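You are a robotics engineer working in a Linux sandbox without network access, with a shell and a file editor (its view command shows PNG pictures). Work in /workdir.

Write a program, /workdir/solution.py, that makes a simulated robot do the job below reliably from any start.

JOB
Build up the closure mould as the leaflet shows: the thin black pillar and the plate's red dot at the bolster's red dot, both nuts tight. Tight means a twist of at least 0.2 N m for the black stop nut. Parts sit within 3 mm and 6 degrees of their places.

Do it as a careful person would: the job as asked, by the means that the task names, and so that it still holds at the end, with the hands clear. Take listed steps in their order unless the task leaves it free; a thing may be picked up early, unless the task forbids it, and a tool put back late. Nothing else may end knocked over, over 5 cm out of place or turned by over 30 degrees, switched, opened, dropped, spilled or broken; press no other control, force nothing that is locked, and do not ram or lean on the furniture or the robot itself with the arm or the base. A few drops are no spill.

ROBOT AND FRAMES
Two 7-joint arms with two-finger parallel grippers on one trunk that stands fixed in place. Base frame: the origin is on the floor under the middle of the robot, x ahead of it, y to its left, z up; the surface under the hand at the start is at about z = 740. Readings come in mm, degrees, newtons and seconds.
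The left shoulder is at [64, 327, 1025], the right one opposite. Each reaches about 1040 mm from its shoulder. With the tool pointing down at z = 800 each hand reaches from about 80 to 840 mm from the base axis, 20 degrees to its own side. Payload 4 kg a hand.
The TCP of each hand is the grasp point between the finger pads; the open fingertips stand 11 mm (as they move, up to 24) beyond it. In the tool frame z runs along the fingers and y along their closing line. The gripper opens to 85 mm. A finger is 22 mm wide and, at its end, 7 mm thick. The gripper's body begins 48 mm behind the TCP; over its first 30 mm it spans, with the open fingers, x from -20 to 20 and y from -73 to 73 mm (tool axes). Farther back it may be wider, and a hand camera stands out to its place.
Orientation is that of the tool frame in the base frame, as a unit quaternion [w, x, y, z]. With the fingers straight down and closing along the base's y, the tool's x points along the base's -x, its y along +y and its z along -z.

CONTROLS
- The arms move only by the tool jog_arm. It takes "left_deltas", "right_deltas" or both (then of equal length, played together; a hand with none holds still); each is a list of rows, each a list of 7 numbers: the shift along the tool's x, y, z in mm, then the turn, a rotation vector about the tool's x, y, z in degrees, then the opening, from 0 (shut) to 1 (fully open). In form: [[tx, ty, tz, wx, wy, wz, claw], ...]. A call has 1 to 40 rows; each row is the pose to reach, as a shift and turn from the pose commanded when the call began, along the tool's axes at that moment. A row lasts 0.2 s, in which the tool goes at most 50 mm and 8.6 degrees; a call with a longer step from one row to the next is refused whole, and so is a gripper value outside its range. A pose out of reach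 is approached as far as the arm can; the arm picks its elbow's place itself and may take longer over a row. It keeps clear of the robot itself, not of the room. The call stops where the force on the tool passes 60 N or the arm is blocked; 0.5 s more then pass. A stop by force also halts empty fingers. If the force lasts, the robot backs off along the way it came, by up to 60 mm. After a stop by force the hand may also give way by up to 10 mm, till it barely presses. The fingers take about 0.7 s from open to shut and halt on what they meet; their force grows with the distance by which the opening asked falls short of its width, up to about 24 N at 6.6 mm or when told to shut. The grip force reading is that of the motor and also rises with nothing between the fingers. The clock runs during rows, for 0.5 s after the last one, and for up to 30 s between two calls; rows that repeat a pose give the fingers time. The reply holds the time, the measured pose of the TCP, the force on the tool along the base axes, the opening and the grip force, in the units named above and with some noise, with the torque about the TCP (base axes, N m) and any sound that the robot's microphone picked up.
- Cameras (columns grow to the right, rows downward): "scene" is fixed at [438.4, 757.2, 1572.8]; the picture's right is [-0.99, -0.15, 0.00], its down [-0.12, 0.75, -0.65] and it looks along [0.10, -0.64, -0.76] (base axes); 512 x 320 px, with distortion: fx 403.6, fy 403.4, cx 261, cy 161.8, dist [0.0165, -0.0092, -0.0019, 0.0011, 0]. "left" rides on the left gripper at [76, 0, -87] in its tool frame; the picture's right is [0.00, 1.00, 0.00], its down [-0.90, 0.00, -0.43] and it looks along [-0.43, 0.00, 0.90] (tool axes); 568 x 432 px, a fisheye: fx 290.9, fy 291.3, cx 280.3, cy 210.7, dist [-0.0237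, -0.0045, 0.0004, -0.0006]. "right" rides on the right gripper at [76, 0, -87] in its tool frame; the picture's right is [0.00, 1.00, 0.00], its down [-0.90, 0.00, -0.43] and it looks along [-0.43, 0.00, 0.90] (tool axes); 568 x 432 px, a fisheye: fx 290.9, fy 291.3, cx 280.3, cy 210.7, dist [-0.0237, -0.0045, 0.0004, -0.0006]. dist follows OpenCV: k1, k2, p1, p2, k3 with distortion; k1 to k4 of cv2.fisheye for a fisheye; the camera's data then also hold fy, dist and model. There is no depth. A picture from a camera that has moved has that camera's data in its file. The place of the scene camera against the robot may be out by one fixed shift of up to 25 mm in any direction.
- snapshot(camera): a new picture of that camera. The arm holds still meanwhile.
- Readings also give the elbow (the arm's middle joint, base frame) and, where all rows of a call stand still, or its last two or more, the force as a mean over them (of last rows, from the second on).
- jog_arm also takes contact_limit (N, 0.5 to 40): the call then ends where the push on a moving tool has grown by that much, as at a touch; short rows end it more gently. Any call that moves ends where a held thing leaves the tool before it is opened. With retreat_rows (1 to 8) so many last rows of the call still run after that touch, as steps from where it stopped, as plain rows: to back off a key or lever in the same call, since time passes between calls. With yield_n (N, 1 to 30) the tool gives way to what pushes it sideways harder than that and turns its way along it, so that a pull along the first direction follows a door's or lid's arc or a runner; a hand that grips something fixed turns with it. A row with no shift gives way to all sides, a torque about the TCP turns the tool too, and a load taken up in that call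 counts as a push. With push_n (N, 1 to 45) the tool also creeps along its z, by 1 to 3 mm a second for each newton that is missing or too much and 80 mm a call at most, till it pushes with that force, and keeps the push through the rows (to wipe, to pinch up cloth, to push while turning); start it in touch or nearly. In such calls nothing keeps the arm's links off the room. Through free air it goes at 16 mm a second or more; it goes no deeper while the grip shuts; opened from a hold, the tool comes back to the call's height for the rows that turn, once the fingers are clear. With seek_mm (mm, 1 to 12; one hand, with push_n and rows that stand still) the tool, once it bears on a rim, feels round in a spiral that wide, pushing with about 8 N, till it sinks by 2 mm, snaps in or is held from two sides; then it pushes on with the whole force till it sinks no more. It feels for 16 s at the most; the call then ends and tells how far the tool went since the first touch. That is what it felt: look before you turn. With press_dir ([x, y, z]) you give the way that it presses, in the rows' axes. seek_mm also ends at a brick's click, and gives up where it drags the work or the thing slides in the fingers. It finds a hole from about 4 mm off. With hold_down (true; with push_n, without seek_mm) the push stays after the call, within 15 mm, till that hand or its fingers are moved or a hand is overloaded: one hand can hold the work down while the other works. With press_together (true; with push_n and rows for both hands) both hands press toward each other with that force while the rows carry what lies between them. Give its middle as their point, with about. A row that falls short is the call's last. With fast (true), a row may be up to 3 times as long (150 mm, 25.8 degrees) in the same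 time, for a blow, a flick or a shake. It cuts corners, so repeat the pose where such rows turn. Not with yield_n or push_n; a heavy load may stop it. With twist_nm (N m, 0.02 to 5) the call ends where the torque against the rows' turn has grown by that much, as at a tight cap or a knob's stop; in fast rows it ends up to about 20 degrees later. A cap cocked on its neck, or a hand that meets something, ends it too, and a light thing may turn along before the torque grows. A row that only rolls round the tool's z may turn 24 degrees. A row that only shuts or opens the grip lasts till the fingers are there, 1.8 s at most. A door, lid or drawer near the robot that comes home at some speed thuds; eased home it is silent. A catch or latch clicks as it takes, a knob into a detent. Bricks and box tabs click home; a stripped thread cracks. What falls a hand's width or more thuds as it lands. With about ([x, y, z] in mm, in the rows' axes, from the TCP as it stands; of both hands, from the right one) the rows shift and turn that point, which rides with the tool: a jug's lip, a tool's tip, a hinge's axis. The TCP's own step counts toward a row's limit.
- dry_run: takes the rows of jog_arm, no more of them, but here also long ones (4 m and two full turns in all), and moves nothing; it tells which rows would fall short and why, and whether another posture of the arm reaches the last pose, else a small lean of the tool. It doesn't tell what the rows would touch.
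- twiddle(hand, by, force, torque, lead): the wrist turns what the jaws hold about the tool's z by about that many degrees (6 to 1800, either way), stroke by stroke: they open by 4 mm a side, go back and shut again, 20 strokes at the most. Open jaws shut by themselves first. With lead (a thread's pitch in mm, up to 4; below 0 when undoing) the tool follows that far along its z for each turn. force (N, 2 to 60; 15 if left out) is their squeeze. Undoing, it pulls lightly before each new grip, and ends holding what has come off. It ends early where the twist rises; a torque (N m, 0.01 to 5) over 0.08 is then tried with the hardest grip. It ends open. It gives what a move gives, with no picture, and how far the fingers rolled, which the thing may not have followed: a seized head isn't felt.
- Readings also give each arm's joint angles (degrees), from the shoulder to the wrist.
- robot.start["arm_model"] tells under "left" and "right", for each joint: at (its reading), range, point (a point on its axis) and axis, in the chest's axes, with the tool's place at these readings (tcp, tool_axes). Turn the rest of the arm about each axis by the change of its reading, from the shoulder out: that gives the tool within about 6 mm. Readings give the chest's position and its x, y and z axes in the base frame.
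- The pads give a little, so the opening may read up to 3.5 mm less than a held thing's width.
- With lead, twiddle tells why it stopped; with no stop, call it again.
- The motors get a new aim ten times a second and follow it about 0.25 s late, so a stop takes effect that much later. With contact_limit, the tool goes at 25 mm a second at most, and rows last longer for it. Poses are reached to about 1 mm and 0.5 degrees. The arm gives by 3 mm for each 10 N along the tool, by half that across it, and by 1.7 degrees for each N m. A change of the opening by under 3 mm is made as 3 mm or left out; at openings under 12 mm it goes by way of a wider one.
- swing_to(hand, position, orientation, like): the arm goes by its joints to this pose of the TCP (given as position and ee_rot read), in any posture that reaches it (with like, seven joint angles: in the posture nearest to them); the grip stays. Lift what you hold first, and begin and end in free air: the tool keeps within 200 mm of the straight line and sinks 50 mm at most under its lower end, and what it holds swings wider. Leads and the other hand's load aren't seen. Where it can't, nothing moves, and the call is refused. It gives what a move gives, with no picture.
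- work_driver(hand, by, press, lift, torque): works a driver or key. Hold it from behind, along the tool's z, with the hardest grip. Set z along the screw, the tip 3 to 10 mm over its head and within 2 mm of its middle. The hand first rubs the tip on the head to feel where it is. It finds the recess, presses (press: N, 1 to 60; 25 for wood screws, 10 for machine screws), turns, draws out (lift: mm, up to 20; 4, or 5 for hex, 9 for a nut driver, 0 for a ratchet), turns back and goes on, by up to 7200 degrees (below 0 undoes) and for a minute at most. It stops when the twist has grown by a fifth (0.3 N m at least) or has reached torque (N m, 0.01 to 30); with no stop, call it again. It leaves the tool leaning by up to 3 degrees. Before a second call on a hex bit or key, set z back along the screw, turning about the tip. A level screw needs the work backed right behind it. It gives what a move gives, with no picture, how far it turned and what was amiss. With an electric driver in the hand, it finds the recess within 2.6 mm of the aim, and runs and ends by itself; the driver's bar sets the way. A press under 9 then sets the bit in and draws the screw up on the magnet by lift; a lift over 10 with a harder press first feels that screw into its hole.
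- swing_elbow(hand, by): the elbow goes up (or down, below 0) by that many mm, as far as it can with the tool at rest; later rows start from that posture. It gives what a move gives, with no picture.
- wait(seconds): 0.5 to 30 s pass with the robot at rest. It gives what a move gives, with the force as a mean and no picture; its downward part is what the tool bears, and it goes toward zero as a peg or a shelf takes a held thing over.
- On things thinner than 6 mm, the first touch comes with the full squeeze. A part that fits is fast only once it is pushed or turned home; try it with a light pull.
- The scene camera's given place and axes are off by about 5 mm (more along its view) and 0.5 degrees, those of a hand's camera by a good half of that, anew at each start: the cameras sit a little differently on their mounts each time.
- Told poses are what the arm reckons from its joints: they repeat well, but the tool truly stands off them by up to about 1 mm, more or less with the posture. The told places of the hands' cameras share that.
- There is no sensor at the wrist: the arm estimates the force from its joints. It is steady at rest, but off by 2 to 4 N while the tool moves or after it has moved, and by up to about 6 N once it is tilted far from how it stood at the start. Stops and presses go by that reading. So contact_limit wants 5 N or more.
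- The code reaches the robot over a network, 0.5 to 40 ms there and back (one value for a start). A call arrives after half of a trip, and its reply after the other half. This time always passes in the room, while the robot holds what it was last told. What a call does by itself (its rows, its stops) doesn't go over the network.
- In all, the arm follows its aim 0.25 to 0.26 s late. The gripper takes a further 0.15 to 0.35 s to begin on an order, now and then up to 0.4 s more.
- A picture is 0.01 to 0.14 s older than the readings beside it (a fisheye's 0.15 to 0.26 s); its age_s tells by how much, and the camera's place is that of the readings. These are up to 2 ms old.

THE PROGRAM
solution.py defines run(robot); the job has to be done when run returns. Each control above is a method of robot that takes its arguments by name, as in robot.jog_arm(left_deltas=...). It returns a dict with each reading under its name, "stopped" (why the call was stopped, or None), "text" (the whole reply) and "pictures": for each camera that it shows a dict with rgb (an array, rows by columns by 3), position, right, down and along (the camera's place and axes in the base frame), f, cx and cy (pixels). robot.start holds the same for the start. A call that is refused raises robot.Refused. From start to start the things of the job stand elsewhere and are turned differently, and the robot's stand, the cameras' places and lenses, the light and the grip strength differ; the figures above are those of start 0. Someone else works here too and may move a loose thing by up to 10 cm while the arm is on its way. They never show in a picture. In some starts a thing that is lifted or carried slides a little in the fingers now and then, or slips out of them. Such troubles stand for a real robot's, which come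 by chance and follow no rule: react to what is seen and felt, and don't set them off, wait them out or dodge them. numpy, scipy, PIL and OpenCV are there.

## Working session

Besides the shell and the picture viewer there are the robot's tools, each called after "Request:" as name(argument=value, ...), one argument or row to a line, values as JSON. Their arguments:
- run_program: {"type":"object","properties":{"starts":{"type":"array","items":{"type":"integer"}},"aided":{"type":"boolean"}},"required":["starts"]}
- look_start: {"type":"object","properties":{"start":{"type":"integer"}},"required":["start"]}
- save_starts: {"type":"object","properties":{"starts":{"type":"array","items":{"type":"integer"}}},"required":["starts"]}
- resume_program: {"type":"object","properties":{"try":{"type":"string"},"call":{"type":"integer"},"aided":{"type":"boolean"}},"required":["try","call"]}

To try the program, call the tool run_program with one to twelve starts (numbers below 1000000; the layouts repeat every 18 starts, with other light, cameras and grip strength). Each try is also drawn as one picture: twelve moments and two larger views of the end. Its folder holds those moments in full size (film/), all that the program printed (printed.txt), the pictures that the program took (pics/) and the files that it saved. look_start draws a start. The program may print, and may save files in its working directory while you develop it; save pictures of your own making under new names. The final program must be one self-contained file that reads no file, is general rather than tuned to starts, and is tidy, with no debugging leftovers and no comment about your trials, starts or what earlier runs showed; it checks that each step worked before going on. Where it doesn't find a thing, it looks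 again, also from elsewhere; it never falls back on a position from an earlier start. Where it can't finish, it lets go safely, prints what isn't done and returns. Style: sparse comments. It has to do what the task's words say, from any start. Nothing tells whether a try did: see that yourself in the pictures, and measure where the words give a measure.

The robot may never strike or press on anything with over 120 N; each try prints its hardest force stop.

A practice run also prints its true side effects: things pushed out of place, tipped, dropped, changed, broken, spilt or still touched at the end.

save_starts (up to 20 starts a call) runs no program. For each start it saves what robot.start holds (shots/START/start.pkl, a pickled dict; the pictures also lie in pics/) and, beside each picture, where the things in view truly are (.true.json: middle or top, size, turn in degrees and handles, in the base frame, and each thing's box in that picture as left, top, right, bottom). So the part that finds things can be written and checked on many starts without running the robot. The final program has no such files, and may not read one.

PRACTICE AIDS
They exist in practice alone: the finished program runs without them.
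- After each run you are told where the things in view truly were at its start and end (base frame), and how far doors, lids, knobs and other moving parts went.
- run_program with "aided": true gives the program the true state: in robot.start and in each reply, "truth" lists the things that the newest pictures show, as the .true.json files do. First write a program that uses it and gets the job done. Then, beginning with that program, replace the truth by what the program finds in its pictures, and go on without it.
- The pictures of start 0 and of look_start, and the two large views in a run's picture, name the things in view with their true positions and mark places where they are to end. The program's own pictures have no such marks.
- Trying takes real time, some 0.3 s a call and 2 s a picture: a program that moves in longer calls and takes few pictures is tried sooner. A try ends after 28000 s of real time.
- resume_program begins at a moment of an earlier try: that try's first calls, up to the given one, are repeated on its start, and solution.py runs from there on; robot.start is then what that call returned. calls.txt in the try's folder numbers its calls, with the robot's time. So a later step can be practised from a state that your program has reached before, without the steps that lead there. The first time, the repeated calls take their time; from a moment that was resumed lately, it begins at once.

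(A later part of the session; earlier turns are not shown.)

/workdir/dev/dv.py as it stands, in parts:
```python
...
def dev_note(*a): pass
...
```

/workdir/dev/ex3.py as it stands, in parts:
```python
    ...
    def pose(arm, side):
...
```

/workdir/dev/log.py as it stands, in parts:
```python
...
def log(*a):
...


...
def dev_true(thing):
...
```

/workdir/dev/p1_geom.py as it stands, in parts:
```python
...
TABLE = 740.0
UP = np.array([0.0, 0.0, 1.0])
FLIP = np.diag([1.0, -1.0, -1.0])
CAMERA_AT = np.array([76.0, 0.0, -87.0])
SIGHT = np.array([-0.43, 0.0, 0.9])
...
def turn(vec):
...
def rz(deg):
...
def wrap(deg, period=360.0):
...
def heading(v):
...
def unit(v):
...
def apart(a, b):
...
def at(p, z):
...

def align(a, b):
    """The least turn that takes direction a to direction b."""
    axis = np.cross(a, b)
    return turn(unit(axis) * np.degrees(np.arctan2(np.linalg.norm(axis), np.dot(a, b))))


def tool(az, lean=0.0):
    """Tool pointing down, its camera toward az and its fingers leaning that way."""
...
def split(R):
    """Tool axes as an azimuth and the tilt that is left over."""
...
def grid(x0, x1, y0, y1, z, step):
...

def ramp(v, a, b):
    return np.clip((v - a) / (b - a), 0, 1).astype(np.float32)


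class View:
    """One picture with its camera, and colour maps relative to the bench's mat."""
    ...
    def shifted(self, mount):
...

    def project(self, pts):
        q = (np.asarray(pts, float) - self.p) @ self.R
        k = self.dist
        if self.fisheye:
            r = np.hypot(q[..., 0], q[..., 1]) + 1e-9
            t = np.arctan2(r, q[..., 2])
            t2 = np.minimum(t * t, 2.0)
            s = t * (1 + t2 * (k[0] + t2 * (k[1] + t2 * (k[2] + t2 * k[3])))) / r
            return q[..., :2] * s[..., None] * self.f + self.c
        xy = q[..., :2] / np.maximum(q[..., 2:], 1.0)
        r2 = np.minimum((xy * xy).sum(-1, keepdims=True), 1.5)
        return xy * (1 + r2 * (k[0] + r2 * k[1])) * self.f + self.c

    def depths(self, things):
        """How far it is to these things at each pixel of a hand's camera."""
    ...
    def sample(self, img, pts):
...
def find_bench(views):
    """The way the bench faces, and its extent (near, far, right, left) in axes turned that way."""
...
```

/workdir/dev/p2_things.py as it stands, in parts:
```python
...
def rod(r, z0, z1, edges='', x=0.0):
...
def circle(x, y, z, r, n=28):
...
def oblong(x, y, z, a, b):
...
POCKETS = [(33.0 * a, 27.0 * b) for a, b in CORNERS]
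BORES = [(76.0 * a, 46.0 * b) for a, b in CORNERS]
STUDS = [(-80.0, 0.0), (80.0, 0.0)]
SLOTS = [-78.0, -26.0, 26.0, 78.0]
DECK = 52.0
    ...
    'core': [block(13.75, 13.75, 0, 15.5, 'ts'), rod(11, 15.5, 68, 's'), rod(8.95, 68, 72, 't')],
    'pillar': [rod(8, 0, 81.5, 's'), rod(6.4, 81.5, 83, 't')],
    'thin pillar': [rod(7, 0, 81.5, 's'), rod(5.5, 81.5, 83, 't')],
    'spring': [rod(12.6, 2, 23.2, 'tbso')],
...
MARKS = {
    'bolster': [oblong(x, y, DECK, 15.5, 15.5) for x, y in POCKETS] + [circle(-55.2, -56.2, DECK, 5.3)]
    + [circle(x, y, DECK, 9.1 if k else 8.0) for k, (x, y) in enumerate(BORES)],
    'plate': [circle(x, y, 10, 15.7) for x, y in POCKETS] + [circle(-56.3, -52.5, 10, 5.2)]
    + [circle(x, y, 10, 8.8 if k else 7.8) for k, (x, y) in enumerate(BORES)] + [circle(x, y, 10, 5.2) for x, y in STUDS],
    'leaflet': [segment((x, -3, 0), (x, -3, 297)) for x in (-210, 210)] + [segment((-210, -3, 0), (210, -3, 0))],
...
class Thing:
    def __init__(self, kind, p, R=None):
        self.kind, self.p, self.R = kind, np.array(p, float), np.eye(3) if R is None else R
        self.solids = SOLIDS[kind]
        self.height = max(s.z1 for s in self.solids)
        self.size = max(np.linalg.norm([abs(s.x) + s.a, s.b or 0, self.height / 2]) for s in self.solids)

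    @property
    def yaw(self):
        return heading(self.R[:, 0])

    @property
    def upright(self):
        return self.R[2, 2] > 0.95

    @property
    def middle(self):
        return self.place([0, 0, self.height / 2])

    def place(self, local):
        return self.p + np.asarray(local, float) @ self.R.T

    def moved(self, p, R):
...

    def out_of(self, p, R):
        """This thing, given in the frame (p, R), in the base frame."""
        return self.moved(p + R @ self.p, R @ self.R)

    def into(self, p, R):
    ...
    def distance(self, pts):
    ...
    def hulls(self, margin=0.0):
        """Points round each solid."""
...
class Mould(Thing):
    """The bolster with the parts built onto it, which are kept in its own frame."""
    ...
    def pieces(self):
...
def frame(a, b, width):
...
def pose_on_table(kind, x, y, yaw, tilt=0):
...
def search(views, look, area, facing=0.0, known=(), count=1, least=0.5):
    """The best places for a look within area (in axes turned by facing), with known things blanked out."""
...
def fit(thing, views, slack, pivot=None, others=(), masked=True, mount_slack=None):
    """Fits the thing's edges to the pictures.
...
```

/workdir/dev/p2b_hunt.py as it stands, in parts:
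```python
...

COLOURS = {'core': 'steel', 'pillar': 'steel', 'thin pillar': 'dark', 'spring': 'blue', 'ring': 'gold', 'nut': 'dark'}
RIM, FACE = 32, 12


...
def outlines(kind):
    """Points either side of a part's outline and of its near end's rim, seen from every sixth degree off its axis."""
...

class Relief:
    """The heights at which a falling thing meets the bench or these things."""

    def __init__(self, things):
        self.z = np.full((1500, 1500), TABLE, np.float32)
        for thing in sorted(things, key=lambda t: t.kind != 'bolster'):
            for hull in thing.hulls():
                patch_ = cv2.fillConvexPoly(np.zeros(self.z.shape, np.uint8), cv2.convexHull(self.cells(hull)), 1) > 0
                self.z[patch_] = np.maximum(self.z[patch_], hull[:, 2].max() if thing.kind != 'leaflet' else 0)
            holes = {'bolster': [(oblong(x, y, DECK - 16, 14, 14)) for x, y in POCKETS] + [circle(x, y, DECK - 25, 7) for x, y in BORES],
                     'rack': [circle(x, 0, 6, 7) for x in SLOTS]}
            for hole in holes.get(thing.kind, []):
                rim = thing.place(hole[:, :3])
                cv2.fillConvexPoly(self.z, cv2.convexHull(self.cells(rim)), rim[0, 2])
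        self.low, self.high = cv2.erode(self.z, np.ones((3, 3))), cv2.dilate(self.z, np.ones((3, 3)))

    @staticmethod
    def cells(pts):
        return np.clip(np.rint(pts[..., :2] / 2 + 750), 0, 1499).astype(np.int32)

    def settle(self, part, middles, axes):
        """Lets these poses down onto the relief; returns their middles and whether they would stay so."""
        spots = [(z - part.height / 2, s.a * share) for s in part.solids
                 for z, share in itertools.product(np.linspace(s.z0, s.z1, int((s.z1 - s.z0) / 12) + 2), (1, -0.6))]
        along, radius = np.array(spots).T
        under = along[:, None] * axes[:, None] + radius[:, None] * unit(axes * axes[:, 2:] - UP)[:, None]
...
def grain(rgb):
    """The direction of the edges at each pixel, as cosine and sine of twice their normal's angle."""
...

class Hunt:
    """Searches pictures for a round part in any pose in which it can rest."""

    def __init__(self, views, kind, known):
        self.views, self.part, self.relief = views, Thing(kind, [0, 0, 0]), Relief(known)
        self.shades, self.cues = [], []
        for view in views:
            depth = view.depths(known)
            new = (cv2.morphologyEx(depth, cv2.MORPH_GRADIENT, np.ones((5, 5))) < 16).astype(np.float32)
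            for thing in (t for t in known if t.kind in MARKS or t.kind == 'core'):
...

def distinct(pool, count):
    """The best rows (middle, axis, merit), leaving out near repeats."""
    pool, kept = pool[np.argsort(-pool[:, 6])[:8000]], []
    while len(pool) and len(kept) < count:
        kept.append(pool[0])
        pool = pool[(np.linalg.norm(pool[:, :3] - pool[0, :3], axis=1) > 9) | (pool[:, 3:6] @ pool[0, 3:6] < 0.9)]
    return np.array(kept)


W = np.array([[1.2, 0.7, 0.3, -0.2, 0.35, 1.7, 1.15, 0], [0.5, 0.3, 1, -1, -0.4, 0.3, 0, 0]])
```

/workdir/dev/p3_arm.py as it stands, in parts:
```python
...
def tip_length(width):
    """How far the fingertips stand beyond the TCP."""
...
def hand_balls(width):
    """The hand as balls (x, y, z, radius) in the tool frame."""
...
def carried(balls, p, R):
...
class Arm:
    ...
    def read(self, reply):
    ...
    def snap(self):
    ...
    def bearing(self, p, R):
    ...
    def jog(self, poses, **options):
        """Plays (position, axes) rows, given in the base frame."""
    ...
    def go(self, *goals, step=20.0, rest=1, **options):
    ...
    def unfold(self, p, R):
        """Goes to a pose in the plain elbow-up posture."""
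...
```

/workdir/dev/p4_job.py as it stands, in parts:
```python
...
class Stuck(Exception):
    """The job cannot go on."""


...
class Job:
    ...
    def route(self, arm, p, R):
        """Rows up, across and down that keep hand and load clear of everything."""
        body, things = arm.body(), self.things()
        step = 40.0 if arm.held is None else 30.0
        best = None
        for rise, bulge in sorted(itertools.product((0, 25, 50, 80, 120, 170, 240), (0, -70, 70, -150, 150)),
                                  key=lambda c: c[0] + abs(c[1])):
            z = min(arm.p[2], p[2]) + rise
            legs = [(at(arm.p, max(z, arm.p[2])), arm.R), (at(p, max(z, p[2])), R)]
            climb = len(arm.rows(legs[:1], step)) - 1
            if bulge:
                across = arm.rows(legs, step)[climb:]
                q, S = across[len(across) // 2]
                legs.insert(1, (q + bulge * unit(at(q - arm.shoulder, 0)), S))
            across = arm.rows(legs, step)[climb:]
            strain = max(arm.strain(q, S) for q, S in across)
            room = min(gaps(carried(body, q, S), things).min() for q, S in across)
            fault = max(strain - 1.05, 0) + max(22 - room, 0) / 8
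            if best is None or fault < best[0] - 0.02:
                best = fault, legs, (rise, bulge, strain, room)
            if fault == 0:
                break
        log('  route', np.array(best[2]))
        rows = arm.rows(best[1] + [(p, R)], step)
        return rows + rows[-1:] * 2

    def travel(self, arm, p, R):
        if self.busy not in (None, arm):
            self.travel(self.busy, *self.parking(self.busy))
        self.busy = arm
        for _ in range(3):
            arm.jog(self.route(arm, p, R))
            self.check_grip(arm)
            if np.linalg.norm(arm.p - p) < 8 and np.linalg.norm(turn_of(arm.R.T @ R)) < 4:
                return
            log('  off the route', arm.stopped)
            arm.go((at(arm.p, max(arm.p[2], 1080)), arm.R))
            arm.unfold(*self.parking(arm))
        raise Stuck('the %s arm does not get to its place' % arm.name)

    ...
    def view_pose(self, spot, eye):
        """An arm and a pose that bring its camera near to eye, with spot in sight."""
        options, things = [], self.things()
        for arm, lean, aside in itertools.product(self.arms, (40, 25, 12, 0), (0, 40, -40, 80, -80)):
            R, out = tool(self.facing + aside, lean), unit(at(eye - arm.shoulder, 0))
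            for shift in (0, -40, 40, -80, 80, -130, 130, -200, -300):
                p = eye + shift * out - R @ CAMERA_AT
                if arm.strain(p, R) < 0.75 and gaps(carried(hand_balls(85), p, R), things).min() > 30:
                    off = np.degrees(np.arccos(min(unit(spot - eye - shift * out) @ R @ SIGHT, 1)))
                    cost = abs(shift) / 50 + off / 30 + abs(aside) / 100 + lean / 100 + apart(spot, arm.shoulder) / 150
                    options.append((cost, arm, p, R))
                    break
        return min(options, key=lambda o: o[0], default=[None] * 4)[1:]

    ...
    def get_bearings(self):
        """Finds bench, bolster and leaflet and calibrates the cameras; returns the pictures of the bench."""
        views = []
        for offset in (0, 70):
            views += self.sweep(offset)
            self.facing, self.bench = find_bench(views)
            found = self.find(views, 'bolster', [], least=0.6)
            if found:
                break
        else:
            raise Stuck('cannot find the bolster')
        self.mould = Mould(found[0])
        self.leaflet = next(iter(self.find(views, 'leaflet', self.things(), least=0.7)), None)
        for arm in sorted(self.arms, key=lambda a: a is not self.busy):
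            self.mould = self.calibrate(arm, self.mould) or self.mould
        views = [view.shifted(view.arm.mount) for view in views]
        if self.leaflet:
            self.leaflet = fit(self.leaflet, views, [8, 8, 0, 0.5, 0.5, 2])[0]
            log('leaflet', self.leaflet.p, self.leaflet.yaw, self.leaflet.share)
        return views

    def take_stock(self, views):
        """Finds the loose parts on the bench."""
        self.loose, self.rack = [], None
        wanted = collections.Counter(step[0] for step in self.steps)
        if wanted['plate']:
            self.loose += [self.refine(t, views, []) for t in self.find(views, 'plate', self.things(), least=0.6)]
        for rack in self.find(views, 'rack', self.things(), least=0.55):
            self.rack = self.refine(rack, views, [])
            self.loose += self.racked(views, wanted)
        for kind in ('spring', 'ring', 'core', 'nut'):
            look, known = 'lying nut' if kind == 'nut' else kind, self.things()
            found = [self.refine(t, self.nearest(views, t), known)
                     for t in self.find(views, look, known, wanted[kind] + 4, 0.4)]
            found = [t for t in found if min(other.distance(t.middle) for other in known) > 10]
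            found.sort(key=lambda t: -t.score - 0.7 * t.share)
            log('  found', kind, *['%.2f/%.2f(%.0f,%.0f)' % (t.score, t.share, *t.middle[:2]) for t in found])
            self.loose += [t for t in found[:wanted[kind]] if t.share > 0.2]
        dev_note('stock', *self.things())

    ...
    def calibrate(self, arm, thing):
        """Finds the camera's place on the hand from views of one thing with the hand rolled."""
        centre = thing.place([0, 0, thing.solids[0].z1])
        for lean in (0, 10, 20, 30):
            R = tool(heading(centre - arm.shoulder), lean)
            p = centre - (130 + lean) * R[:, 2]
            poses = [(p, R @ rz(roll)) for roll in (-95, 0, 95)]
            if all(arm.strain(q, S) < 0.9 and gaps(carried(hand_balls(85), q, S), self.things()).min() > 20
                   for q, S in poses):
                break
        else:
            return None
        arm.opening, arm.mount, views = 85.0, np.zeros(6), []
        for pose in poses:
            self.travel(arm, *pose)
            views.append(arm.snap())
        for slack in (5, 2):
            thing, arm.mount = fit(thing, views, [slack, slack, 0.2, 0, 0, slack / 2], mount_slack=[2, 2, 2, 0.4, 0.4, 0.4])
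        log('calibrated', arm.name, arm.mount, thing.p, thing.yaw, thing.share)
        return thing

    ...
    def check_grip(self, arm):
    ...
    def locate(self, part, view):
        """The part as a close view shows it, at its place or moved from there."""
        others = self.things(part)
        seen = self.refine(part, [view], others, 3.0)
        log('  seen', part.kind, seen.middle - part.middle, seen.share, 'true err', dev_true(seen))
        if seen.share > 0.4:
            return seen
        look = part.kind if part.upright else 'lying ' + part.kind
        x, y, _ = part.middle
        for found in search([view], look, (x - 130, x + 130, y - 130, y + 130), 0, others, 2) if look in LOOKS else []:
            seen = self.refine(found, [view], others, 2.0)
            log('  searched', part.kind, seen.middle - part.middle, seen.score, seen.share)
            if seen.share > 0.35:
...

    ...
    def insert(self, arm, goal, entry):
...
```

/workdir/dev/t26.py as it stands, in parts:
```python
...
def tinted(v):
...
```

```bash
cd /workdir/dev; cp p4_job.py old2_p4.py; cp p2b_hunt.py old2_p2b.py
python - <<'E'
s=open('p1_geom.py').read()
s=s.replace('''    def project(self, pts):
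''','''    def tinted(self):
        """The picture's colours alone, without its light and shade."""
        view = copy.copy(self)
        view.rgb = 300 * (self.rgb + 10) / (self.rgb + 10).mean(2, keepdims=True)
        return view

    def project(self, pts):
''')
s=s.replace('''def ramp(v, a, b):''','''def ramp(v, a, b):''')
s=s.replace('''def align(a, b):''','''def angle(a, b):
    return float(np.degrees(np.arccos(np.clip(unit(a) @ unit(b), -1, 1))))


def align(a, b):''')
open('p1_geom.py','w').write(s)

s=open('p2_things.py').read()
s=s.replace("""    'pillar': [rod(8, 0, 81.5, 's'), rod(6.4, 81.5, 83, 't')],
    'thin pillar': [rod(7, 0, 81.5, 's'), rod(5.5, 81.5, 83, 't')],""","""    'pillar': [rod(6.4, 0, 1.5, 'b'), rod(8, 1.5, 81.5, 's'), rod(6.4, 81.5, 83, 't')],
    'thin pillar': [rod(5.5, 0, 1.5, 'b'), rod(7, 1.5, 81.5, 's'), rod(5.5, 81.5, 83, 't')],""")
s=s.replace('''    @property
    def upright(self):
        return self.R[2, 2] > 0.95
''','''    @property
    def tilt(self):
        return angle(self.R[:, 2], UP)

    @property
    def upright(self):
        return self.tilt < 18
''')
s=s.replace('''    def out_of(self, p, R):
        """This''','''    def flipped(self):
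        return self.moved(self.place([0, 0, self.height]), self.R @ FLIP)

    def out_of(self, p, R):
        """This''')
open('p2_things.py','w').write(s)

s=open('p2b_hunt.py').read()
a=s.index('class Relief:'); b=s.index('    @staticmethod\n    def cells')
s=s[:a]+'''class Relief:
    """The heights at which a falling part meets the bench or these things."""

    def __init__(self, things):
        self.z = np.full((1500, 1500), TABLE, np.float32)
        for thing in sorted(things, key=lambda t: t.kind != 'bolster'):
            for hull in thing.hulls() if thing.kind != 'leaflet' else []:
                under = cv2.fillConvexPoly(np.zeros(self.z.shape, np.uint8), cv2.convexHull(self.cells(hull)), 1) > 0
                self.z[under] = np.maximum(self.z[under], hull[:, 2].max())
            for hole in HOLES.get(thing.kind, []):
                rim = thing.place(hole[:, :3])
                cv2.fillConvexPoly(self.z, cv2.convexHull(self.cells(rim)), rim[0, 2])
        self.low, self.high = cv2.erode(self.z, np.ones((3, 3))), cv2.dilate(self.z, np.ones((3, 3)))

'''+s[b:]
s=s.replace('''RIM, FACE = 32, 12
''','''LYING = {'core': 93, 'pillar': 90, 'thin pillar': 90, 'spring': 90, 'ring': 90, 'nut': 90}
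HOLES = {'bolster': [oblong(x, y, DECK - 16, 14, 14) for x, y in POCKETS] + [circle(x, y, DECK - 25, 7) for x, y in BORES],
         'rack': [circle(x, 0, 6, 7) for x in SLOTS]}
RIM, FACE = 32, 12
''')
a=s.index('class Hunt:')
s=s[:a]+'''def distinct(pool, count):
    """The best rows (middle, axis, merit), leaving out near repeats."""
    pool, kept = pool[np.argsort(-pool[:, 6])[:8000]], []
    while len(pool) and len(kept) < count:
        kept.append(pool[0])
        pool = pool[(np.linalg.norm(pool[:, :3] - pool[0, :3], axis=1) > 9) | (pool[:, 3:6] @ pool[0, 3:6] < 0.9)]
    return np.array(kept).reshape(-1, 7)


class Hunt:
    """Searches pictures for a round part in any pose in which it can rest."""

    def __init__(self, views, kind, known):
        self.views, self.part, self.known, self.relief = views, Thing(kind, [0, 0, 0]), known, Relief(known)
        steel = COLOURS[kind] == 'steel'
        # Weights of edge direction, contrast, colour inside, colour outside and share in sight; then of the end's rim.
        self.weights = np.array([1.2, 0.7, 0.3, -0.2, 0.35, 1.7, 1.15] if steel else [0.5, 0.3, 1, -1, -0.4, 0.3, 0])
        self.least = 0.62 if steel else 0.42
        self.shades, self.cues = [], []
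        for view in views:
            depth = view.depths(known)
            new = (cv2.morphologyEx(depth, cv2.MORPH_GRADIENT, np.ones((5, 5))) < 16).astype(np.float32)
            for thing in (t for t in known if t.kind in MARKS or t.kind == 'core'):
                for u, v in view.project(thing.edges(view.p, known)[0]).astype(int):
                    cv2.circle(new, (u, v), 3, 0, -1)
            bare = cv2.erode(depth, np.ones((5, 5))) > 5000
            depth *= cv2.erode(view.depths([t for t in known if t.kind in ('leaflet', 'stand')]), np.ones((7, 7))) > 5000
            colour = view.maps[COLOURS[kind]]
            if steel:
                colour = np.where(bare, np.maximum(colour, 0.7 * view.maps['dark']), 0.5 * colour)
            edges = cv2.GaussianBlur(grain(view.rgb) * new[..., None], (0, 0), 1.2)
            self.shades.append(np.dstack([np.log(cv2.GaussianBlur(view.rgb, (0, 0), 1.0) + 20), colour]))
            self.cues.append(np.dstack([depth * view.open, new, edges]))

    def seeds(self, pts):
        """Those points which show the part's colour wherever they are in sight."""
        hits, sights = np.zeros(len(pts)), np.zeros(len(pts))
        for view, cues in zip(self.views, self.cues):
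            u, v = np.clip(np.rint(view.project(pts)), 0, np.array(view.open.shape[::-1]) - 1).astype(int).T
            seen = cues[v, u, 0] > np.linalg.norm(pts - view.p, axis=1) + 8
            hits, sights = hits + seen * cv2.dilate(view.maps[COLOURS[self.part.kind]], np.ones((3, 3)))[v, u], sights + seen
            keep = sights - hits < 0.3 * len(self.views) + 0.5
            pts, hits, sights = pts[keep], hits[keep], sights[keep]
        return pts[(sights >= 2) & (hits > 0.7 * sights)]

    def merit(self, middles, axes):
        """How well the outlines of these poses show in the pictures."""
        total, sights = np.zeros(len(middles)), np.zeros(len(middles))
        for view, shades, cues in zip(self.views, self.shades, self.cues):
            uv = view.project(middles)
            shown = np.flatnonzero((abs(uv - view.c) < view.c).all(1))
            if len(shown) == 0:
                continue
            c, axis, uv = middles[shown], axes[shown], uv[shown]
            far = np.linalg.norm(view.p - c, axis=1, keepdims=True).astype(np.float32)
            back = (view.p - c) / far
            cos = np.clip((axis * back).sum(1), -1, 1)
            side = unit(np.cross(back, axis))
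            scale = np.stack([view.project(c + d) - uv for d in (np.cross(side, back), side)], 1).astype(np.float32)
            pts = outlines(self.part.kind)[np.rint(np.degrees(np.arccos(cos)) / 6).astype(int)]
            q = uv[:, None].astype(np.float32) + pts[..., :2] @ scale * (far / (far - pts[..., 2]))[..., None]
            inner, outer = np.split(cv2.remap(shades, q, None, cv2.INTER_LINEAR), 2, axis=1)
            a, b = np.split(q, 2, axis=1)
            depth, new, even, odd = np.moveaxis(cv2.remap(cues, (a + b) / 2, None, cv2.INTER_NEAREST), -1, 0)
            seen = (depth > far - pts[:, :RIM + FACE, 2] - 4).astype(np.float32)
            seen[:, RIM:] *= cos[:, None] ** 2
            x, y = np.moveaxis(b - a, -1, 0)
            along = (even * (x * x - y * y) + odd * 2 * x * y) / (x * x + y * y + 1e-3)
            step = inner[..., :3] - outer[..., :3]
            contrast = abs(step[..., 1]) + 3 * (abs(step[..., 0] - step[..., 1]) + abs(step[..., 2] - step[..., 1]))
            contrast = (contrast / (contrast + 0.25) - 0.3) * new
            terms = [(t * seen)[:, :RIM].sum(1) for t in (along, contrast, inner[..., 3] - 0.5, outer[..., 3] - 0.5, 1)]
            terms += [(t * seen)[:, RIM:].sum(1) for t in (along, contrast)]
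            weight = (300 / far[:, 0]) ** 2
            total[shown] += weight * (self.weights @ terms) / RIM
            sights[shown] += weight * (0.5 + 0.5 * seen[:, :RIM].mean(1))
        return total / (sights + 1)

    def rated(self, middles, axes):
        middles, stays = self.relief.settle(self.part, middles, axes)
        return np.column_stack([middles[stays], axes[stays], self.merit(middles[stays], axes[stays])])

    def polished(self, row):
        R = rz(heading(row[3:6])) @ turn([0, angle(row[3:6], UP), 0])
        square, lean = self.part.kind == 'core', 100 / self.part.size
        fits = []
        for spin in (0, 30, 60) if square else (0,):
            part = self.part.moved(row[:3] - self.part.height / 2 * row[3:6], R @ rz(spin))
            part.score = row[6]
            fits.append(fit(part, self.views, [2, 2, 3, lean, lean, 10 * square], (part.middle, part.R), self.known)[0])
        return max(fits, key=lambda t: t.share)

    def among(self, pts):
        """The likely poses near these points, best first."""
        seeds, rng, part, n = self.seeds(pts), np.random.default_rng(0), self.part, 20000
        if len(seeds) == 0:
            return []
        squash = np.array([[1, 1, 0.05], [1, 1, 0.05], [1, 1, 1], [1, 1, 0.5], [0.002, 0.002, 1]])[np.arange(n) % 5]
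        pool = []
        for _ in range(int(np.clip(len(seeds) / 500, 2, 16))):
            middles = seeds[rng.integers(len(seeds), size=n)] + rng.normal(0, 8 if part.height < 30 else 3, (n, 3))
            pool.append(self.rated(middles * [1, 1, 0], unit(rng.normal(size=(n, 3)) * squash)))
        pool = np.vstack(pool)
        for size, kept in ((1.0, 160), (0.7, 80), (0.5, 50), (0.3, 30), (0.2, 20)):
            pool = np.repeat(distinct(pool, kept), 100, 0)
            noise = size * rng.normal(size=(len(pool), 7)) * (np.arange(len(pool)) % 100 > 0)[:, None]
            pool = self.rated(pool[:, :3] + 3 * noise[:, :3] + 0.12 * part.height * noise[:, 6:] * pool[:, 3:6],
                              unit(pool[:, 3:6] + 5 / part.size * noise[:, 3:6] * (np.arange(len(pool)) % 2)[:, None]))
        found = [self.polished(row) for row in distinct(pool, 10) if row[6] > 0.7 * self.least]
        found.sort(key=lambda t: -t.score - t.share)
        log('  hunt', part.kind, len(seeds), *['%.2f+%.2f(%.0f,%.0f,%.0f t%.0f)' % (t.score, t.share, *t.middle, t.tilt) for t in found[:6]])
        return found
'''
open('p2b_hunt.py','w').write(s)
E
cat > p4_plan.py <<'E'


# ---------------------------------------------------------------- planning

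# Width between the pads, height of the fingertips, depth of the hold behind them, highest holds (standing, lying),
# length of the way into the part's place, and the push that it gets there.
Part = collections.namedtuple('Part', 'width tip hold highest entry push')
PARTS = {'core': Part(22, 44, 12, (62, 42), 16, 18),
         'pillar': Part(16, 58, 11, (75, 50), 26, 14),
         'thin pillar': Part(14, 58, 11, (75, 50), 26, 14),
         'spring': Part(25.5, 7, 8, (17,), 58, 9),
         'plate': Part(19.6, 22, 11, (35,), 33, 14),
         'ring': Part(35, 9.3, 4, (14,), 30, 9),
         'nut': Part(27.6, 20, 4, (25,), 9, 6)}
SYMMETRY = {'core': 90, 'plate': 360}
REVERSIBLE = ('pillar', 'thin pillar', 'spring')

# The leaflet's order: part, places on the bolster, height over its deck. The first bore is at the red dot.
STEPS = [('core', POCKETS, -16), ('pillar', BORES[1:], -25.5), ('thin pillar', BORES[:1], -25.5), ('spring', BORES, 0),
         ('plate', [(0, 0)], 24.7), ('ring', POCKETS, 26.7), ('nut', STUDS, 34.7)]

# How far the hand may lean against the part's axis.
STEEP = [0, 12, -12, 24, -24]
SLANTED = [36, -36, 45, -45, 54, -54]
CROSSWISE = [90, -90, 78, -78, 66, -66]
OVERTURNED = [126, -126, 135, -135]

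Hold = collections.namedtuple('Hold', 'cost arm part held')
Move = collections.namedtuple('Move', 'cost arm part held goal')


def hand_for(held, goal):
    """The tool pose that brings a held thing to goal."""
    R = goal.R @ held.R.T
    return goal.p - R @ held.p, R


def gaps(balls, things):
    found = [(balls[:, 2] - balls[:, 3]).min() - TABLE]
    for thing in things:
        near = balls[np.linalg.norm(balls[:, :3] - thing.middle, axis=1) - balls[:, 3] < thing.size + 30]
        if len(near):
            found.append((thing.distance(near[:, :3]) - near[:, 3]).min())
    return np.array(found)


def hand_gaps(opening, p, R, things):
    return gaps(carried(hand_balls(opening), p, R), things)


def pose_cost(arm, p, R, opening, things, headroom):
    if R[2, 2] > -0.48 or abs(R[2, 1]) > 0.14:
        return np.inf
    strain = max(arm.strain(p, R), arm.strain(p + headroom * UP, R))
    if strain > 1:
        return np.inf
    room = hand_gaps(opening, p, R, things)
    if room.min() < 0.5:
        return np.inf
    roll = wrap(split(R)[0] - arm.bearing(p, R))
    return strain ** 2 + 2 * (np.maximum(1 - room / 10, 0) ** 2).sum() + 4 * (1 + R[2, 2]) + (roll / 200) ** 2


def grasp(part, spin, lean, highest):
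    spec, R = PARTS[part.kind], part.R @ tool(spin, lean)
    if abs(lean) > 100:
        # The lower corner of the fingertips goes beside the axis, near the part's top.
        end = part.place([0, 0, part.height - 2.5]) + 11 * np.sign(R[2, 0]) * R[:, 0]
    else:
        height = spec.tip + spec.hold * np.cos(np.radians(lean)) + 11 * abs(np.sin(np.radians(lean)))
        point = part.place([0, 0, min(height, highest)])
        floor = max(TABLE, point[2] - spec.width / 2) if abs(part.R[2, 2]) < 0.5 else TABLE
        end = point + spec.hold * R[:, 2]
        end[2] = max(end[2], floor + 2.5 + 11 * abs(R[2, 0]))
    return end - tip_length(spec.width) * R[:, 2], R


def holds(arms, part, things, leans, failed=()):
    """The ways to take hold of a part, easiest first."""
    spec, period = PARTS[part.kind], SYMMETRY.get(part.kind, 15)
    ends = [part, part.flipped()] if part.kind in REVERSIBLE else [part]
    heights = spec.highest[:1] if part.upright else spec.highest[::-1]
    found = {}
    for end, lean, highest, spin in itertools.product(ends, leans, heights, range(0, 360, 15)):
        p, R = grasp(end, spin, lean, highest)
        extra = part.upright * abs(lean) / 24 + 1.5 * heights.index(highest)
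        extra += 3 * sum(np.linalg.norm(p - q) < 10 and angle(R[:, 0], S[:, 0]) < 25 for q, S in failed)
        for arm in arms:
            cost, key = pose_cost(arm, p, R, spec.width + 12, things, 90) + extra, (arm, end, lean, highest, spin % period)
            if cost < (found[key].cost if key in found else np.inf):
                found[key] = Hold(cost, arm, part, end.into(p, R))
    return sorted(found.values(), key=lambda hold: hold.cost)


def plan(options, goal, things):
    """The easiest move that takes a part to goal in one of these holds, or None."""
    best, headroom = None, 45 if goal.kind == 'nut' else 100
    for hold in options:
        if best and hold.cost > best.cost:
            break
        for spin in range(0, 360, SYMMETRY.get(goal.kind, 15)):
            end = goal.moved(goal.p, goal.R @ rz(spin))
            cost = hold.cost + pose_cost(hold.arm, *hand_for(hold.held, end), PARTS[goal.kind].width + 8, things, headroom)
            if cost < (best.cost if best else np.inf):
                best = Move(cost, *hold[1:], end)
    return best
E
cat > p5_look.py <<'E'


# ---------------------------------------------------------------- the workplace

class Astray(Exception):
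    """Something is not as it was thought to be, and the spot has to be looked at."""

    def __init__(self, what, spot):
        super().__init__(what)
        self.spot = np.array(spot)


class Stuck(Exception):
    """The job cannot go on."""


def nearest(views, thing, count=3):
    showing = [v for v in views if v.sample(v.open, thing.middle[None, None])[0, 0] > 0.5]
    return sorted(showing or views, key=lambda v: apart(v.p, thing.middle))[:count]


def refine(thing, views, others, slack=4.0):
    """Fits a thing that rests on something; sets sure if the pictures bear it out."""
    spin = {'plate': 2, 'rack': 2, 'bolster': 2, 'core': 6}.get(thing.kind, 0 if abs(thing.R[2, 2]) > 0.99 else 6)
    lean = 0.5 * ('pillar' in thing.kind)
    # The highlight on lying steel is a stronger edge than its sides, which only the colour shows.
    glaring = COLOURS.get(thing.kind) == 'steel' and not thing.upright and thing.middle[2] < TABLE + 18
    views = [view.tinted() if glaring else view for view in nearest(views, thing)]
    seen = fit(thing, views, [slack, slack, 0.3, lean, lean, spin], others=others)[0]
    seen.sure = seen.share > (0.2 if glaring else 0.31)
    return seen


def coloured(thing, views):
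    """Whether the top of a painted part shows its colour."""
    colour, top = COLOURS.get(thing.kind, 'steel'), thing.solids[-1]
    pts = thing.place(circle(0, 0, top.z1 - 1, top.a - 2)[None, :, :3])
    return colour == 'steel' or max(view.sample(view.maps[colour], pts).mean() for view in views) > 0.25


class Workplace:
    """What is known of the bench, and the ways to get about over it and to look at it."""

    def __init__(self, robot):
        self.arms = [Arm(robot, 'left'), Arm(robot, 'right')]
        self.facing, self.bench = find_bench([View(pic) for pic in robot.start['pictures'].values()])
        self.mould = self.leaflet = self.rack = self.busy = None
        self.loose, self.doubted = [], []
        self.open = [Thing(kind, [*xy, DECK + z]) for kind, places, z in STEPS for xy in places]

    def things(self, but=None):
        fixed = self.mould.pieces() if self.mould else []
        if self.leaflet:
            fixed += [self.leaflet, Thing('stand', at(self.leaflet.p, TABLE), rz(self.leaflet.yaw + 90))]
        fixed += [self.rack] if self.rack else []
        return [t for t in fixed + self.loose if t is not but]

    def due(self):
        """The open places of the present step, in the mould's frame."""
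        return [place for place in self.open if place.kind == self.open[0].kind]

    def missing(self, kind):
        return sum(t.kind == kind for t in self.open) - sum(t.kind == kind for t in self.loose)

    def build_in(self, place):
        self.open.remove(place)
        self.mould.built.append(place)
        log('BUILT', place.kind, place.p)

    # ------------------------------------------------------------ getting about

    def parking(self, arm):
        az = arm.side * 55 + 0.5 * self.facing
        return at(arm.shoulder, 1080) + 430 * rz(az)[:, 0], tool(az)

    def route(self, arm, p, R, margin):
        """Rows up, across and down that keep hand and load clear of everything."""
        body, things = arm.body(), self.things()
        step = 40.0 if arm.held is None else 30.0
        best = np.inf, None
        for rise, bulge in sorted(itertools.product((0, 25, 50, 80, 120, 170, 240), (0, -70, 70, -150, 150)),
                                  key=lambda c: c[0] + abs(c[1])):
            z = min(arm.p[2], p[2]) + rise + margin
            legs = [(at(arm.p, max(z, arm.p[2])), arm.R), (at(p, max(z, p[2])), R)]
            climb = len(arm.rows(legs[:1], step)) - 1
            if bulge:
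                across = arm.rows(legs, step)[climb:]
                q, S = across[len(across) // 2]
                legs.insert(1, (q + bulge * unit(at(q - arm.shoulder, 0)), S))
            across = arm.rows(legs, step)[climb:]
            strain = max(arm.strain(q, S) for q, S in across)
            room = min(gaps(carried(body, q, S), things).min() for q, S in across)
            fault = max(strain - 1.05, 0) + max(22 - room, 0) / 8
            if fault < best[0] - 0.02:
                best = fault, legs
                note = rise, bulge, strain, room  # dev
            if fault == 0:
                break
        log('  route', np.array(note))
        rows = arm.rows(best[1] + [(p, R)], step)
        return rows + rows[-1:] * 2

    def travel(self, arm, p, R):
        if self.busy not in (None, arm):
            self.travel(self.busy, *self.parking(self.busy))
        self.busy = arm
        for margin in (0, 50, 100):
            arm.jog(self.route(arm, p, R, margin))
            arm.check_grip()
            if arm.near(p, R, 7):
                return
            log('  off the route', arm.stopped)
            arm.go((at(arm.p, max(arm.p[2], 1000)), arm.R))
            arm.unfold(*self.parking(arm))
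        raise Astray('the %s arm does not get to its place' % arm.name, p)

    # ------------------------------------------------------------ taking pictures

    def view_pose(self, spot, eye):
        """An arm and a pose that bring its camera near to eye, with spot in sight."""
        options, things = [], self.things()
        for arm, lean, aside in itertools.product(self.arms, (40, 25, 12, 0), (0, 40, -40, 80, -80)):
            R, out = tool(self.facing + aside, lean), unit(at(eye - arm.shoulder, 0))
            for shift in (0, -40, 40, -80, 80, -130, 130, -200, -300):
                p = eye + shift * out - R @ CAMERA_AT
                if arm.strain(p, R) < 0.75 and hand_gaps(85, p, R, things).min() > 30:
                    off = angle(spot - eye - shift * out, R @ SIGHT)
                    cost = abs(shift) / 50 + off / 30 + abs(aside) / 100 + lean / 100 + apart(spot, arm.shoulder) / 150
                    options.append((cost, arm, p, R))
                    break
        return min(options, key=lambda o: o[0], default=[None] * 4)[1:]

    def pictures_from(self, poses):
        views = []
        for arm in sorted(self.arms, key=lambda a: a is not self.busy):
            mine = [(p, R) for owner, p, R in poses if owner is arm]
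            while mine:
                mine.sort(key=lambda pose: apart(pose[0], arm.p))
                arm.opening = 85.0
                with contextlib.suppress(Astray):
                    self.travel(arm, *mine.pop(0))
                    views.append(arm.snap())
        return views

    def sweep(self, offset):
        near, _, right, left = self.bench
        sides = np.linspace(max(right + 150, -520), min(left - 150, 520), 5) + offset
        spots = [rz(self.facing) @ [near + x + offset, y, TABLE] for x in (40, 290) for y in sides]
        return self.pictures_from([self.view_pose(spot, at(spot, 1120)) for spot in spots])

    def look_round(self, spot, first=45):
        eyes = [at(spot, 1070) + 135 * rz(self.facing + first + 90 * k)[:, 0] for k in range(4)]
        return self.pictures_from([self.view_pose(at(spot, 770), eye) for eye in eyes])

    def calibrate(self, arm, thing):
        """Finds the camera's place on the hand from views of one thing with the hand rolled."""
        centre = thing.place([0, 0, thing.solids[0].z1])
        for lean in (0, 10, 20, 30):
            R = tool(heading(centre - arm.shoulder), lean)
            p = centre - (130 + lean) * R[:, 2]
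            poses = [(p, R @ rz(roll)) for roll in (-95, 0, 95)]
            if all(arm.strain(q, S) < 0.9 and hand_gaps(85, q, S, self.things()).min() > 20 for q, S in poses):
                break
        else:
            return thing
        views, seen = self.pictures_from([(arm, *pose) for pose in poses]), thing
        for slack in (5, 2):
            seen, mount = fit(seen, views, [slack, slack, 0.2, 0, 0, slack / 2], mount_slack=[2.2, 2.2, 4, 0.4, 0.4, 0.4])
        log('calibrated', arm.name, thing.kind, mount, seen.p, seen.yaw, seen.share)
        if seen.share < 0.4:
            return thing
        arm.mount = mount
        return seen

    # ------------------------------------------------------------ taking stock

    def find(self, views, look, count=1, least=0.5):
        area = self.bench + [8, -8, 8, -8]
        area[1] = min(area[1], area[0] + 600)
        return search(views, look, area, self.facing, self.things(), count, least)

    def get_bearings(self):
        """Finds bench, bolster and leaflet and calibrates the cameras; returns the pictures of the bench."""
        views = []
        for offset in (0, 70):
            views += self.sweep(offset)
            self.facing, self.bench = find_bench(views)
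            if found := self.find(views, 'bolster', least=0.6):
                break
        else:
            raise Stuck('the bolster is not to be found')
        self.mould = Mould(found[0])
        self.leaflet = next(iter(self.find(views, 'leaflet', least=0.7)), None)
        for arm in sorted(self.arms, key=lambda a: a is not self.busy):
            self.mould = self.calibrate(arm, self.mould)
        if not any(arm.mount.any() for arm in self.arms):
            raise Stuck('the bolster does not show clearly from close by')
        views = [view.shifted(view.arm.mount) for view in views]
        if self.leaflet:
            self.leaflet = fit(self.leaflet, views, [8, 8, 0, 0.5, 0.5, 2])[0]
            log('leaflet', self.leaflet.p, self.leaflet.yaw, self.leaflet.share)
        return views

    def admit(self, part):
        """Adds a part to the loose ones, unless its place is taken or has proved empty."""
        taken = min(t.distance(part.middle) for t in self.things()) < 3
        if self.missing(part.kind) and not taken and not self.disproved(part):
            self.loose.append(part)

    def disproved(self, part):
        return sum(t.kind == part.kind and np.linalg.norm(t.middle - part.middle) < 10 for t in self.doubted) > 1

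    def find_plate(self, views):
        for plate in self.find(views, 'plate', least=0.55) if self.missing('plate') else []:
            plate = refine(plate, views, self.things())
            if plate.sure:
                self.admit(plate)

    def find_pillars(self, views):
        if self.rack is None:
            self.rack = next((refine(t, views, []) for t in self.find(views, 'rack', least=0.55)), None)
        for x in SLOTS if self.rack else []:
            foot = self.rack.place([x, 0, 6])
            pts, close = foot + np.arange(45, 84, 4)[None, :, None] * UP, nearest(views, Thing('pillar', foot))
            dark = np.mean([view.sample(view.maps['dark'], pts).mean() for view in close])
            pillar = refine(Thing('thin pillar' if dark > 0.25 else 'pillar', foot), close, [self.rack], 1.5)
            log('  slot', dark, pillar.share)
            if pillar.sure:
                self.admit(pillar)

    def take_stock(self, views):
        """Finds the parts that stand or lie as they were laid out."""
        self.find_plate(views)
        self.find_pillars(views)
        for kind in ('spring', 'ring', 'core', 'nut'):
            known, look = self.things(), 'lying nut' if kind == 'nut' else kind
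            found = [refine(t, views, known) for t in self.find(views, look, self.missing(kind) + 4, 0.4)]
            found.sort(key=lambda t: -t.score - 0.7 * t.share)
            log('  found', kind, *['%.2f/%.2f(%.0f,%.0f)' % (t.score, t.share, *t.middle[:2]) for t in found])
            for part in found:
                if part.score + 0.7 * part.share > 0.87 and min(t.distance(part.middle) for t in known) > 10:
                    self.admit(part)
        dev_note('stock', *self.things())

    def survey(self):
        views = self.get_bearings()
        for offset in (70, -50, None):
            self.take_stock(views)
            if offset is None or len(self.loose) == len(self.open):
                return
            views += self.sweep(offset)

    # ------------------------------------------------------------ finding what has fallen or been moved

    def seat(self, place, views):
        """The part that shows at an open place, if any, and how high it stands over its seat."""
        mould = fit(self.mould, views, [1, 1, 0.5, 0, 0, 0.3])[0]
        goal = place.out_of(mould.p, mould.R)
        slack = [0.6, 0.6, 3, 0.7, 0.7, 2 * (goal.kind in SYMMETRY)]
        fits = [fit(goal.moved(goal.p + dz * UP, goal.R), views, slack, others=mould.pieces())[0]
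                for dz in range(0, PARTS[goal.kind].entry + 1, 7)]
        part = max(fits, key=lambda t: t.share - 0.08 * (t.p[2] > goal.p[2] + 4))
        log('  seat', goal.kind, place.p, *['%.1f:%.2f' % (t.p[2] - goal.p[2], t.share) for t in fits], coloured(part, views), 'true err', dev_true(goal))
        if part.share < 0.33 or not coloured(part, views):
            return None, np.inf
        return part, part.p[2] - goal.p[2]

    def review(self, spot, views):
        """Checks what is believed to be near spot against pictures taken round it."""
        if self.rack and apart(self.rack.p, spot) < 200 and not refine(self.rack, views, self.things(self.rack)).sure:
            old, self.rack = self.rack, None
            self.loose = [t for t in self.loose if old.distance(t.p) > 0]
        checked = [refine(t, views, self.things(t), 2.0) if apart(t.middle, spot) < 200 else t for t in self.loose]
        log('  review', *['%s %.2f' % (t.kind, t.share) for t in checked if t not in self.loose])
        self.loose = [t for t, old in zip(checked, self.loose) if t is old or t.sure and not self.disproved(t)]
        if apart(self.mould.p, spot) < 220:
            for place in self.due():
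                part, high = self.seat(place, views) if self.missing(place.kind) else (None, 0)
                if part and high < 3 and place.kind != 'nut':
                    self.build_in(place)
                elif part:
                    self.loose = [t for t in self.loose if np.linalg.norm(t.middle - part.middle) > 10] + [part]
        self.find_plate(views)
        if self.rack is None or apart(self.rack.p, spot) < 200:
            self.find_pillars(views)

    def at_rest(self, part, views):
        """A hunted part, in one of its plain poses on the bench if it is near to one."""
        if part.kind in REVERSIBLE and part.tilt > 90:
            part = part.flipped()
        tilt, known = min((0, LYING[part.kind], 180), key=lambda t: abs(t - part.tilt)), self.things()
        rest = pose_on_table(part.kind, *part.middle[:2], heading(part.R[:, 2]) if tilt % 180 else part.yaw, tilt)
        axis = rest.place(np.linspace(2, rest.height - 2, 8)[:, None] * UP)
        if (abs(tilt - part.tilt) < 16 and abs(rest.middle[2] - part.middle[2]) < 6
                and min(t.distance(axis).min() for t in known) > 3):
            return refine(rest, views, known, 2.0)
        return part

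    def hunt(self, views, kind, spot=None):
        """Poses in which a part of this kind seems to show, near spot or anywhere on the bench."""
        near, far, right, left = self.bench
        pts = grid(near, min(far, near + 650), right, left, TABLE, 4).reshape(-1, 3) @ rz(self.facing).T
        if spot is not None:
            pts = pts[np.hypot(*(pts - spot)[:, :2].T) < 280]
        hunt = Hunt(views, kind, self.things())
        found = hunt.among(np.vstack([pts + z * UP for z in range(8, 130, 4)]))
        return [t for t in found if not self.disproved(t) and (spot is None or t.score > hunt.least and t.share > 0.3)]

    def hunt_plate(self, views, spot, yaw):
        """Fits the plate under the spot where it was last, at any height."""
        fits = [fit(Thing('plate', at(spot, z), rz(yaw)), views, [10, 10, 6, 6, 6, 8], others=self.things())[0]
                for z in np.arange(TABLE, TABLE + 120, 10)]
        fits = [fit(t, views, [4, 4, 4, 4, 4, 3], others=self.things())[0] for t in fits]
        log('  plate', *['%.0f:%.2f' % (t.p[2], t.share) for t in fits])
        return [t for t in sorted(fits, key=lambda t: -t.share) if t.share > 0.45]

    def recover(self, spot, yaw=0.0):
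        """Looks round a spot, then farther afield, until every part of the present step is known again."""
        kind, spots, offsets = self.open[0].kind, [spot, spot], [0, 70]
        for looks in range(12):
            if not spots and offsets:
                views = self.sweep(offsets.pop(0))
                self.find_plate(views)
                leads = [t.middle for t in self.hunt(views, kind)] if kind != 'plate' else []
                spots = [p for k, p in enumerate(leads) if all(apart(p, q) > 80 for q in leads[:k])][:3] + [self.mould.p]
            if not spots or looks and not self.missing(kind):
                break
            spot = spots.pop(0)
            views = self.look_round(spot, 45 * ((looks + len(self.doubted) + 1) % 2))
            if len(views) < 2:
                continue
            self.review(spot, views)
            for lost in [k for k in PARTS if self.missing(k)]:
                for part in self.hunt_plate(views, spot, yaw)[:1] if lost == 'plate' else self.hunt(views, lost, spot)[:1]:
                    if apart(part.middle, spot) > 130:
                        spots.insert(0, part.middle)
                    else:
                        self.loose.append(part if lost == 'plate' else self.at_rest(part, views))
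                        log('  FOUND', lost, self.loose[-1].middle, self.loose[-1].tilt, 'true err', dev_true(self.loose[-1]))
            dev_note('recover', *self.things())
E
```

```text
(no output)
```

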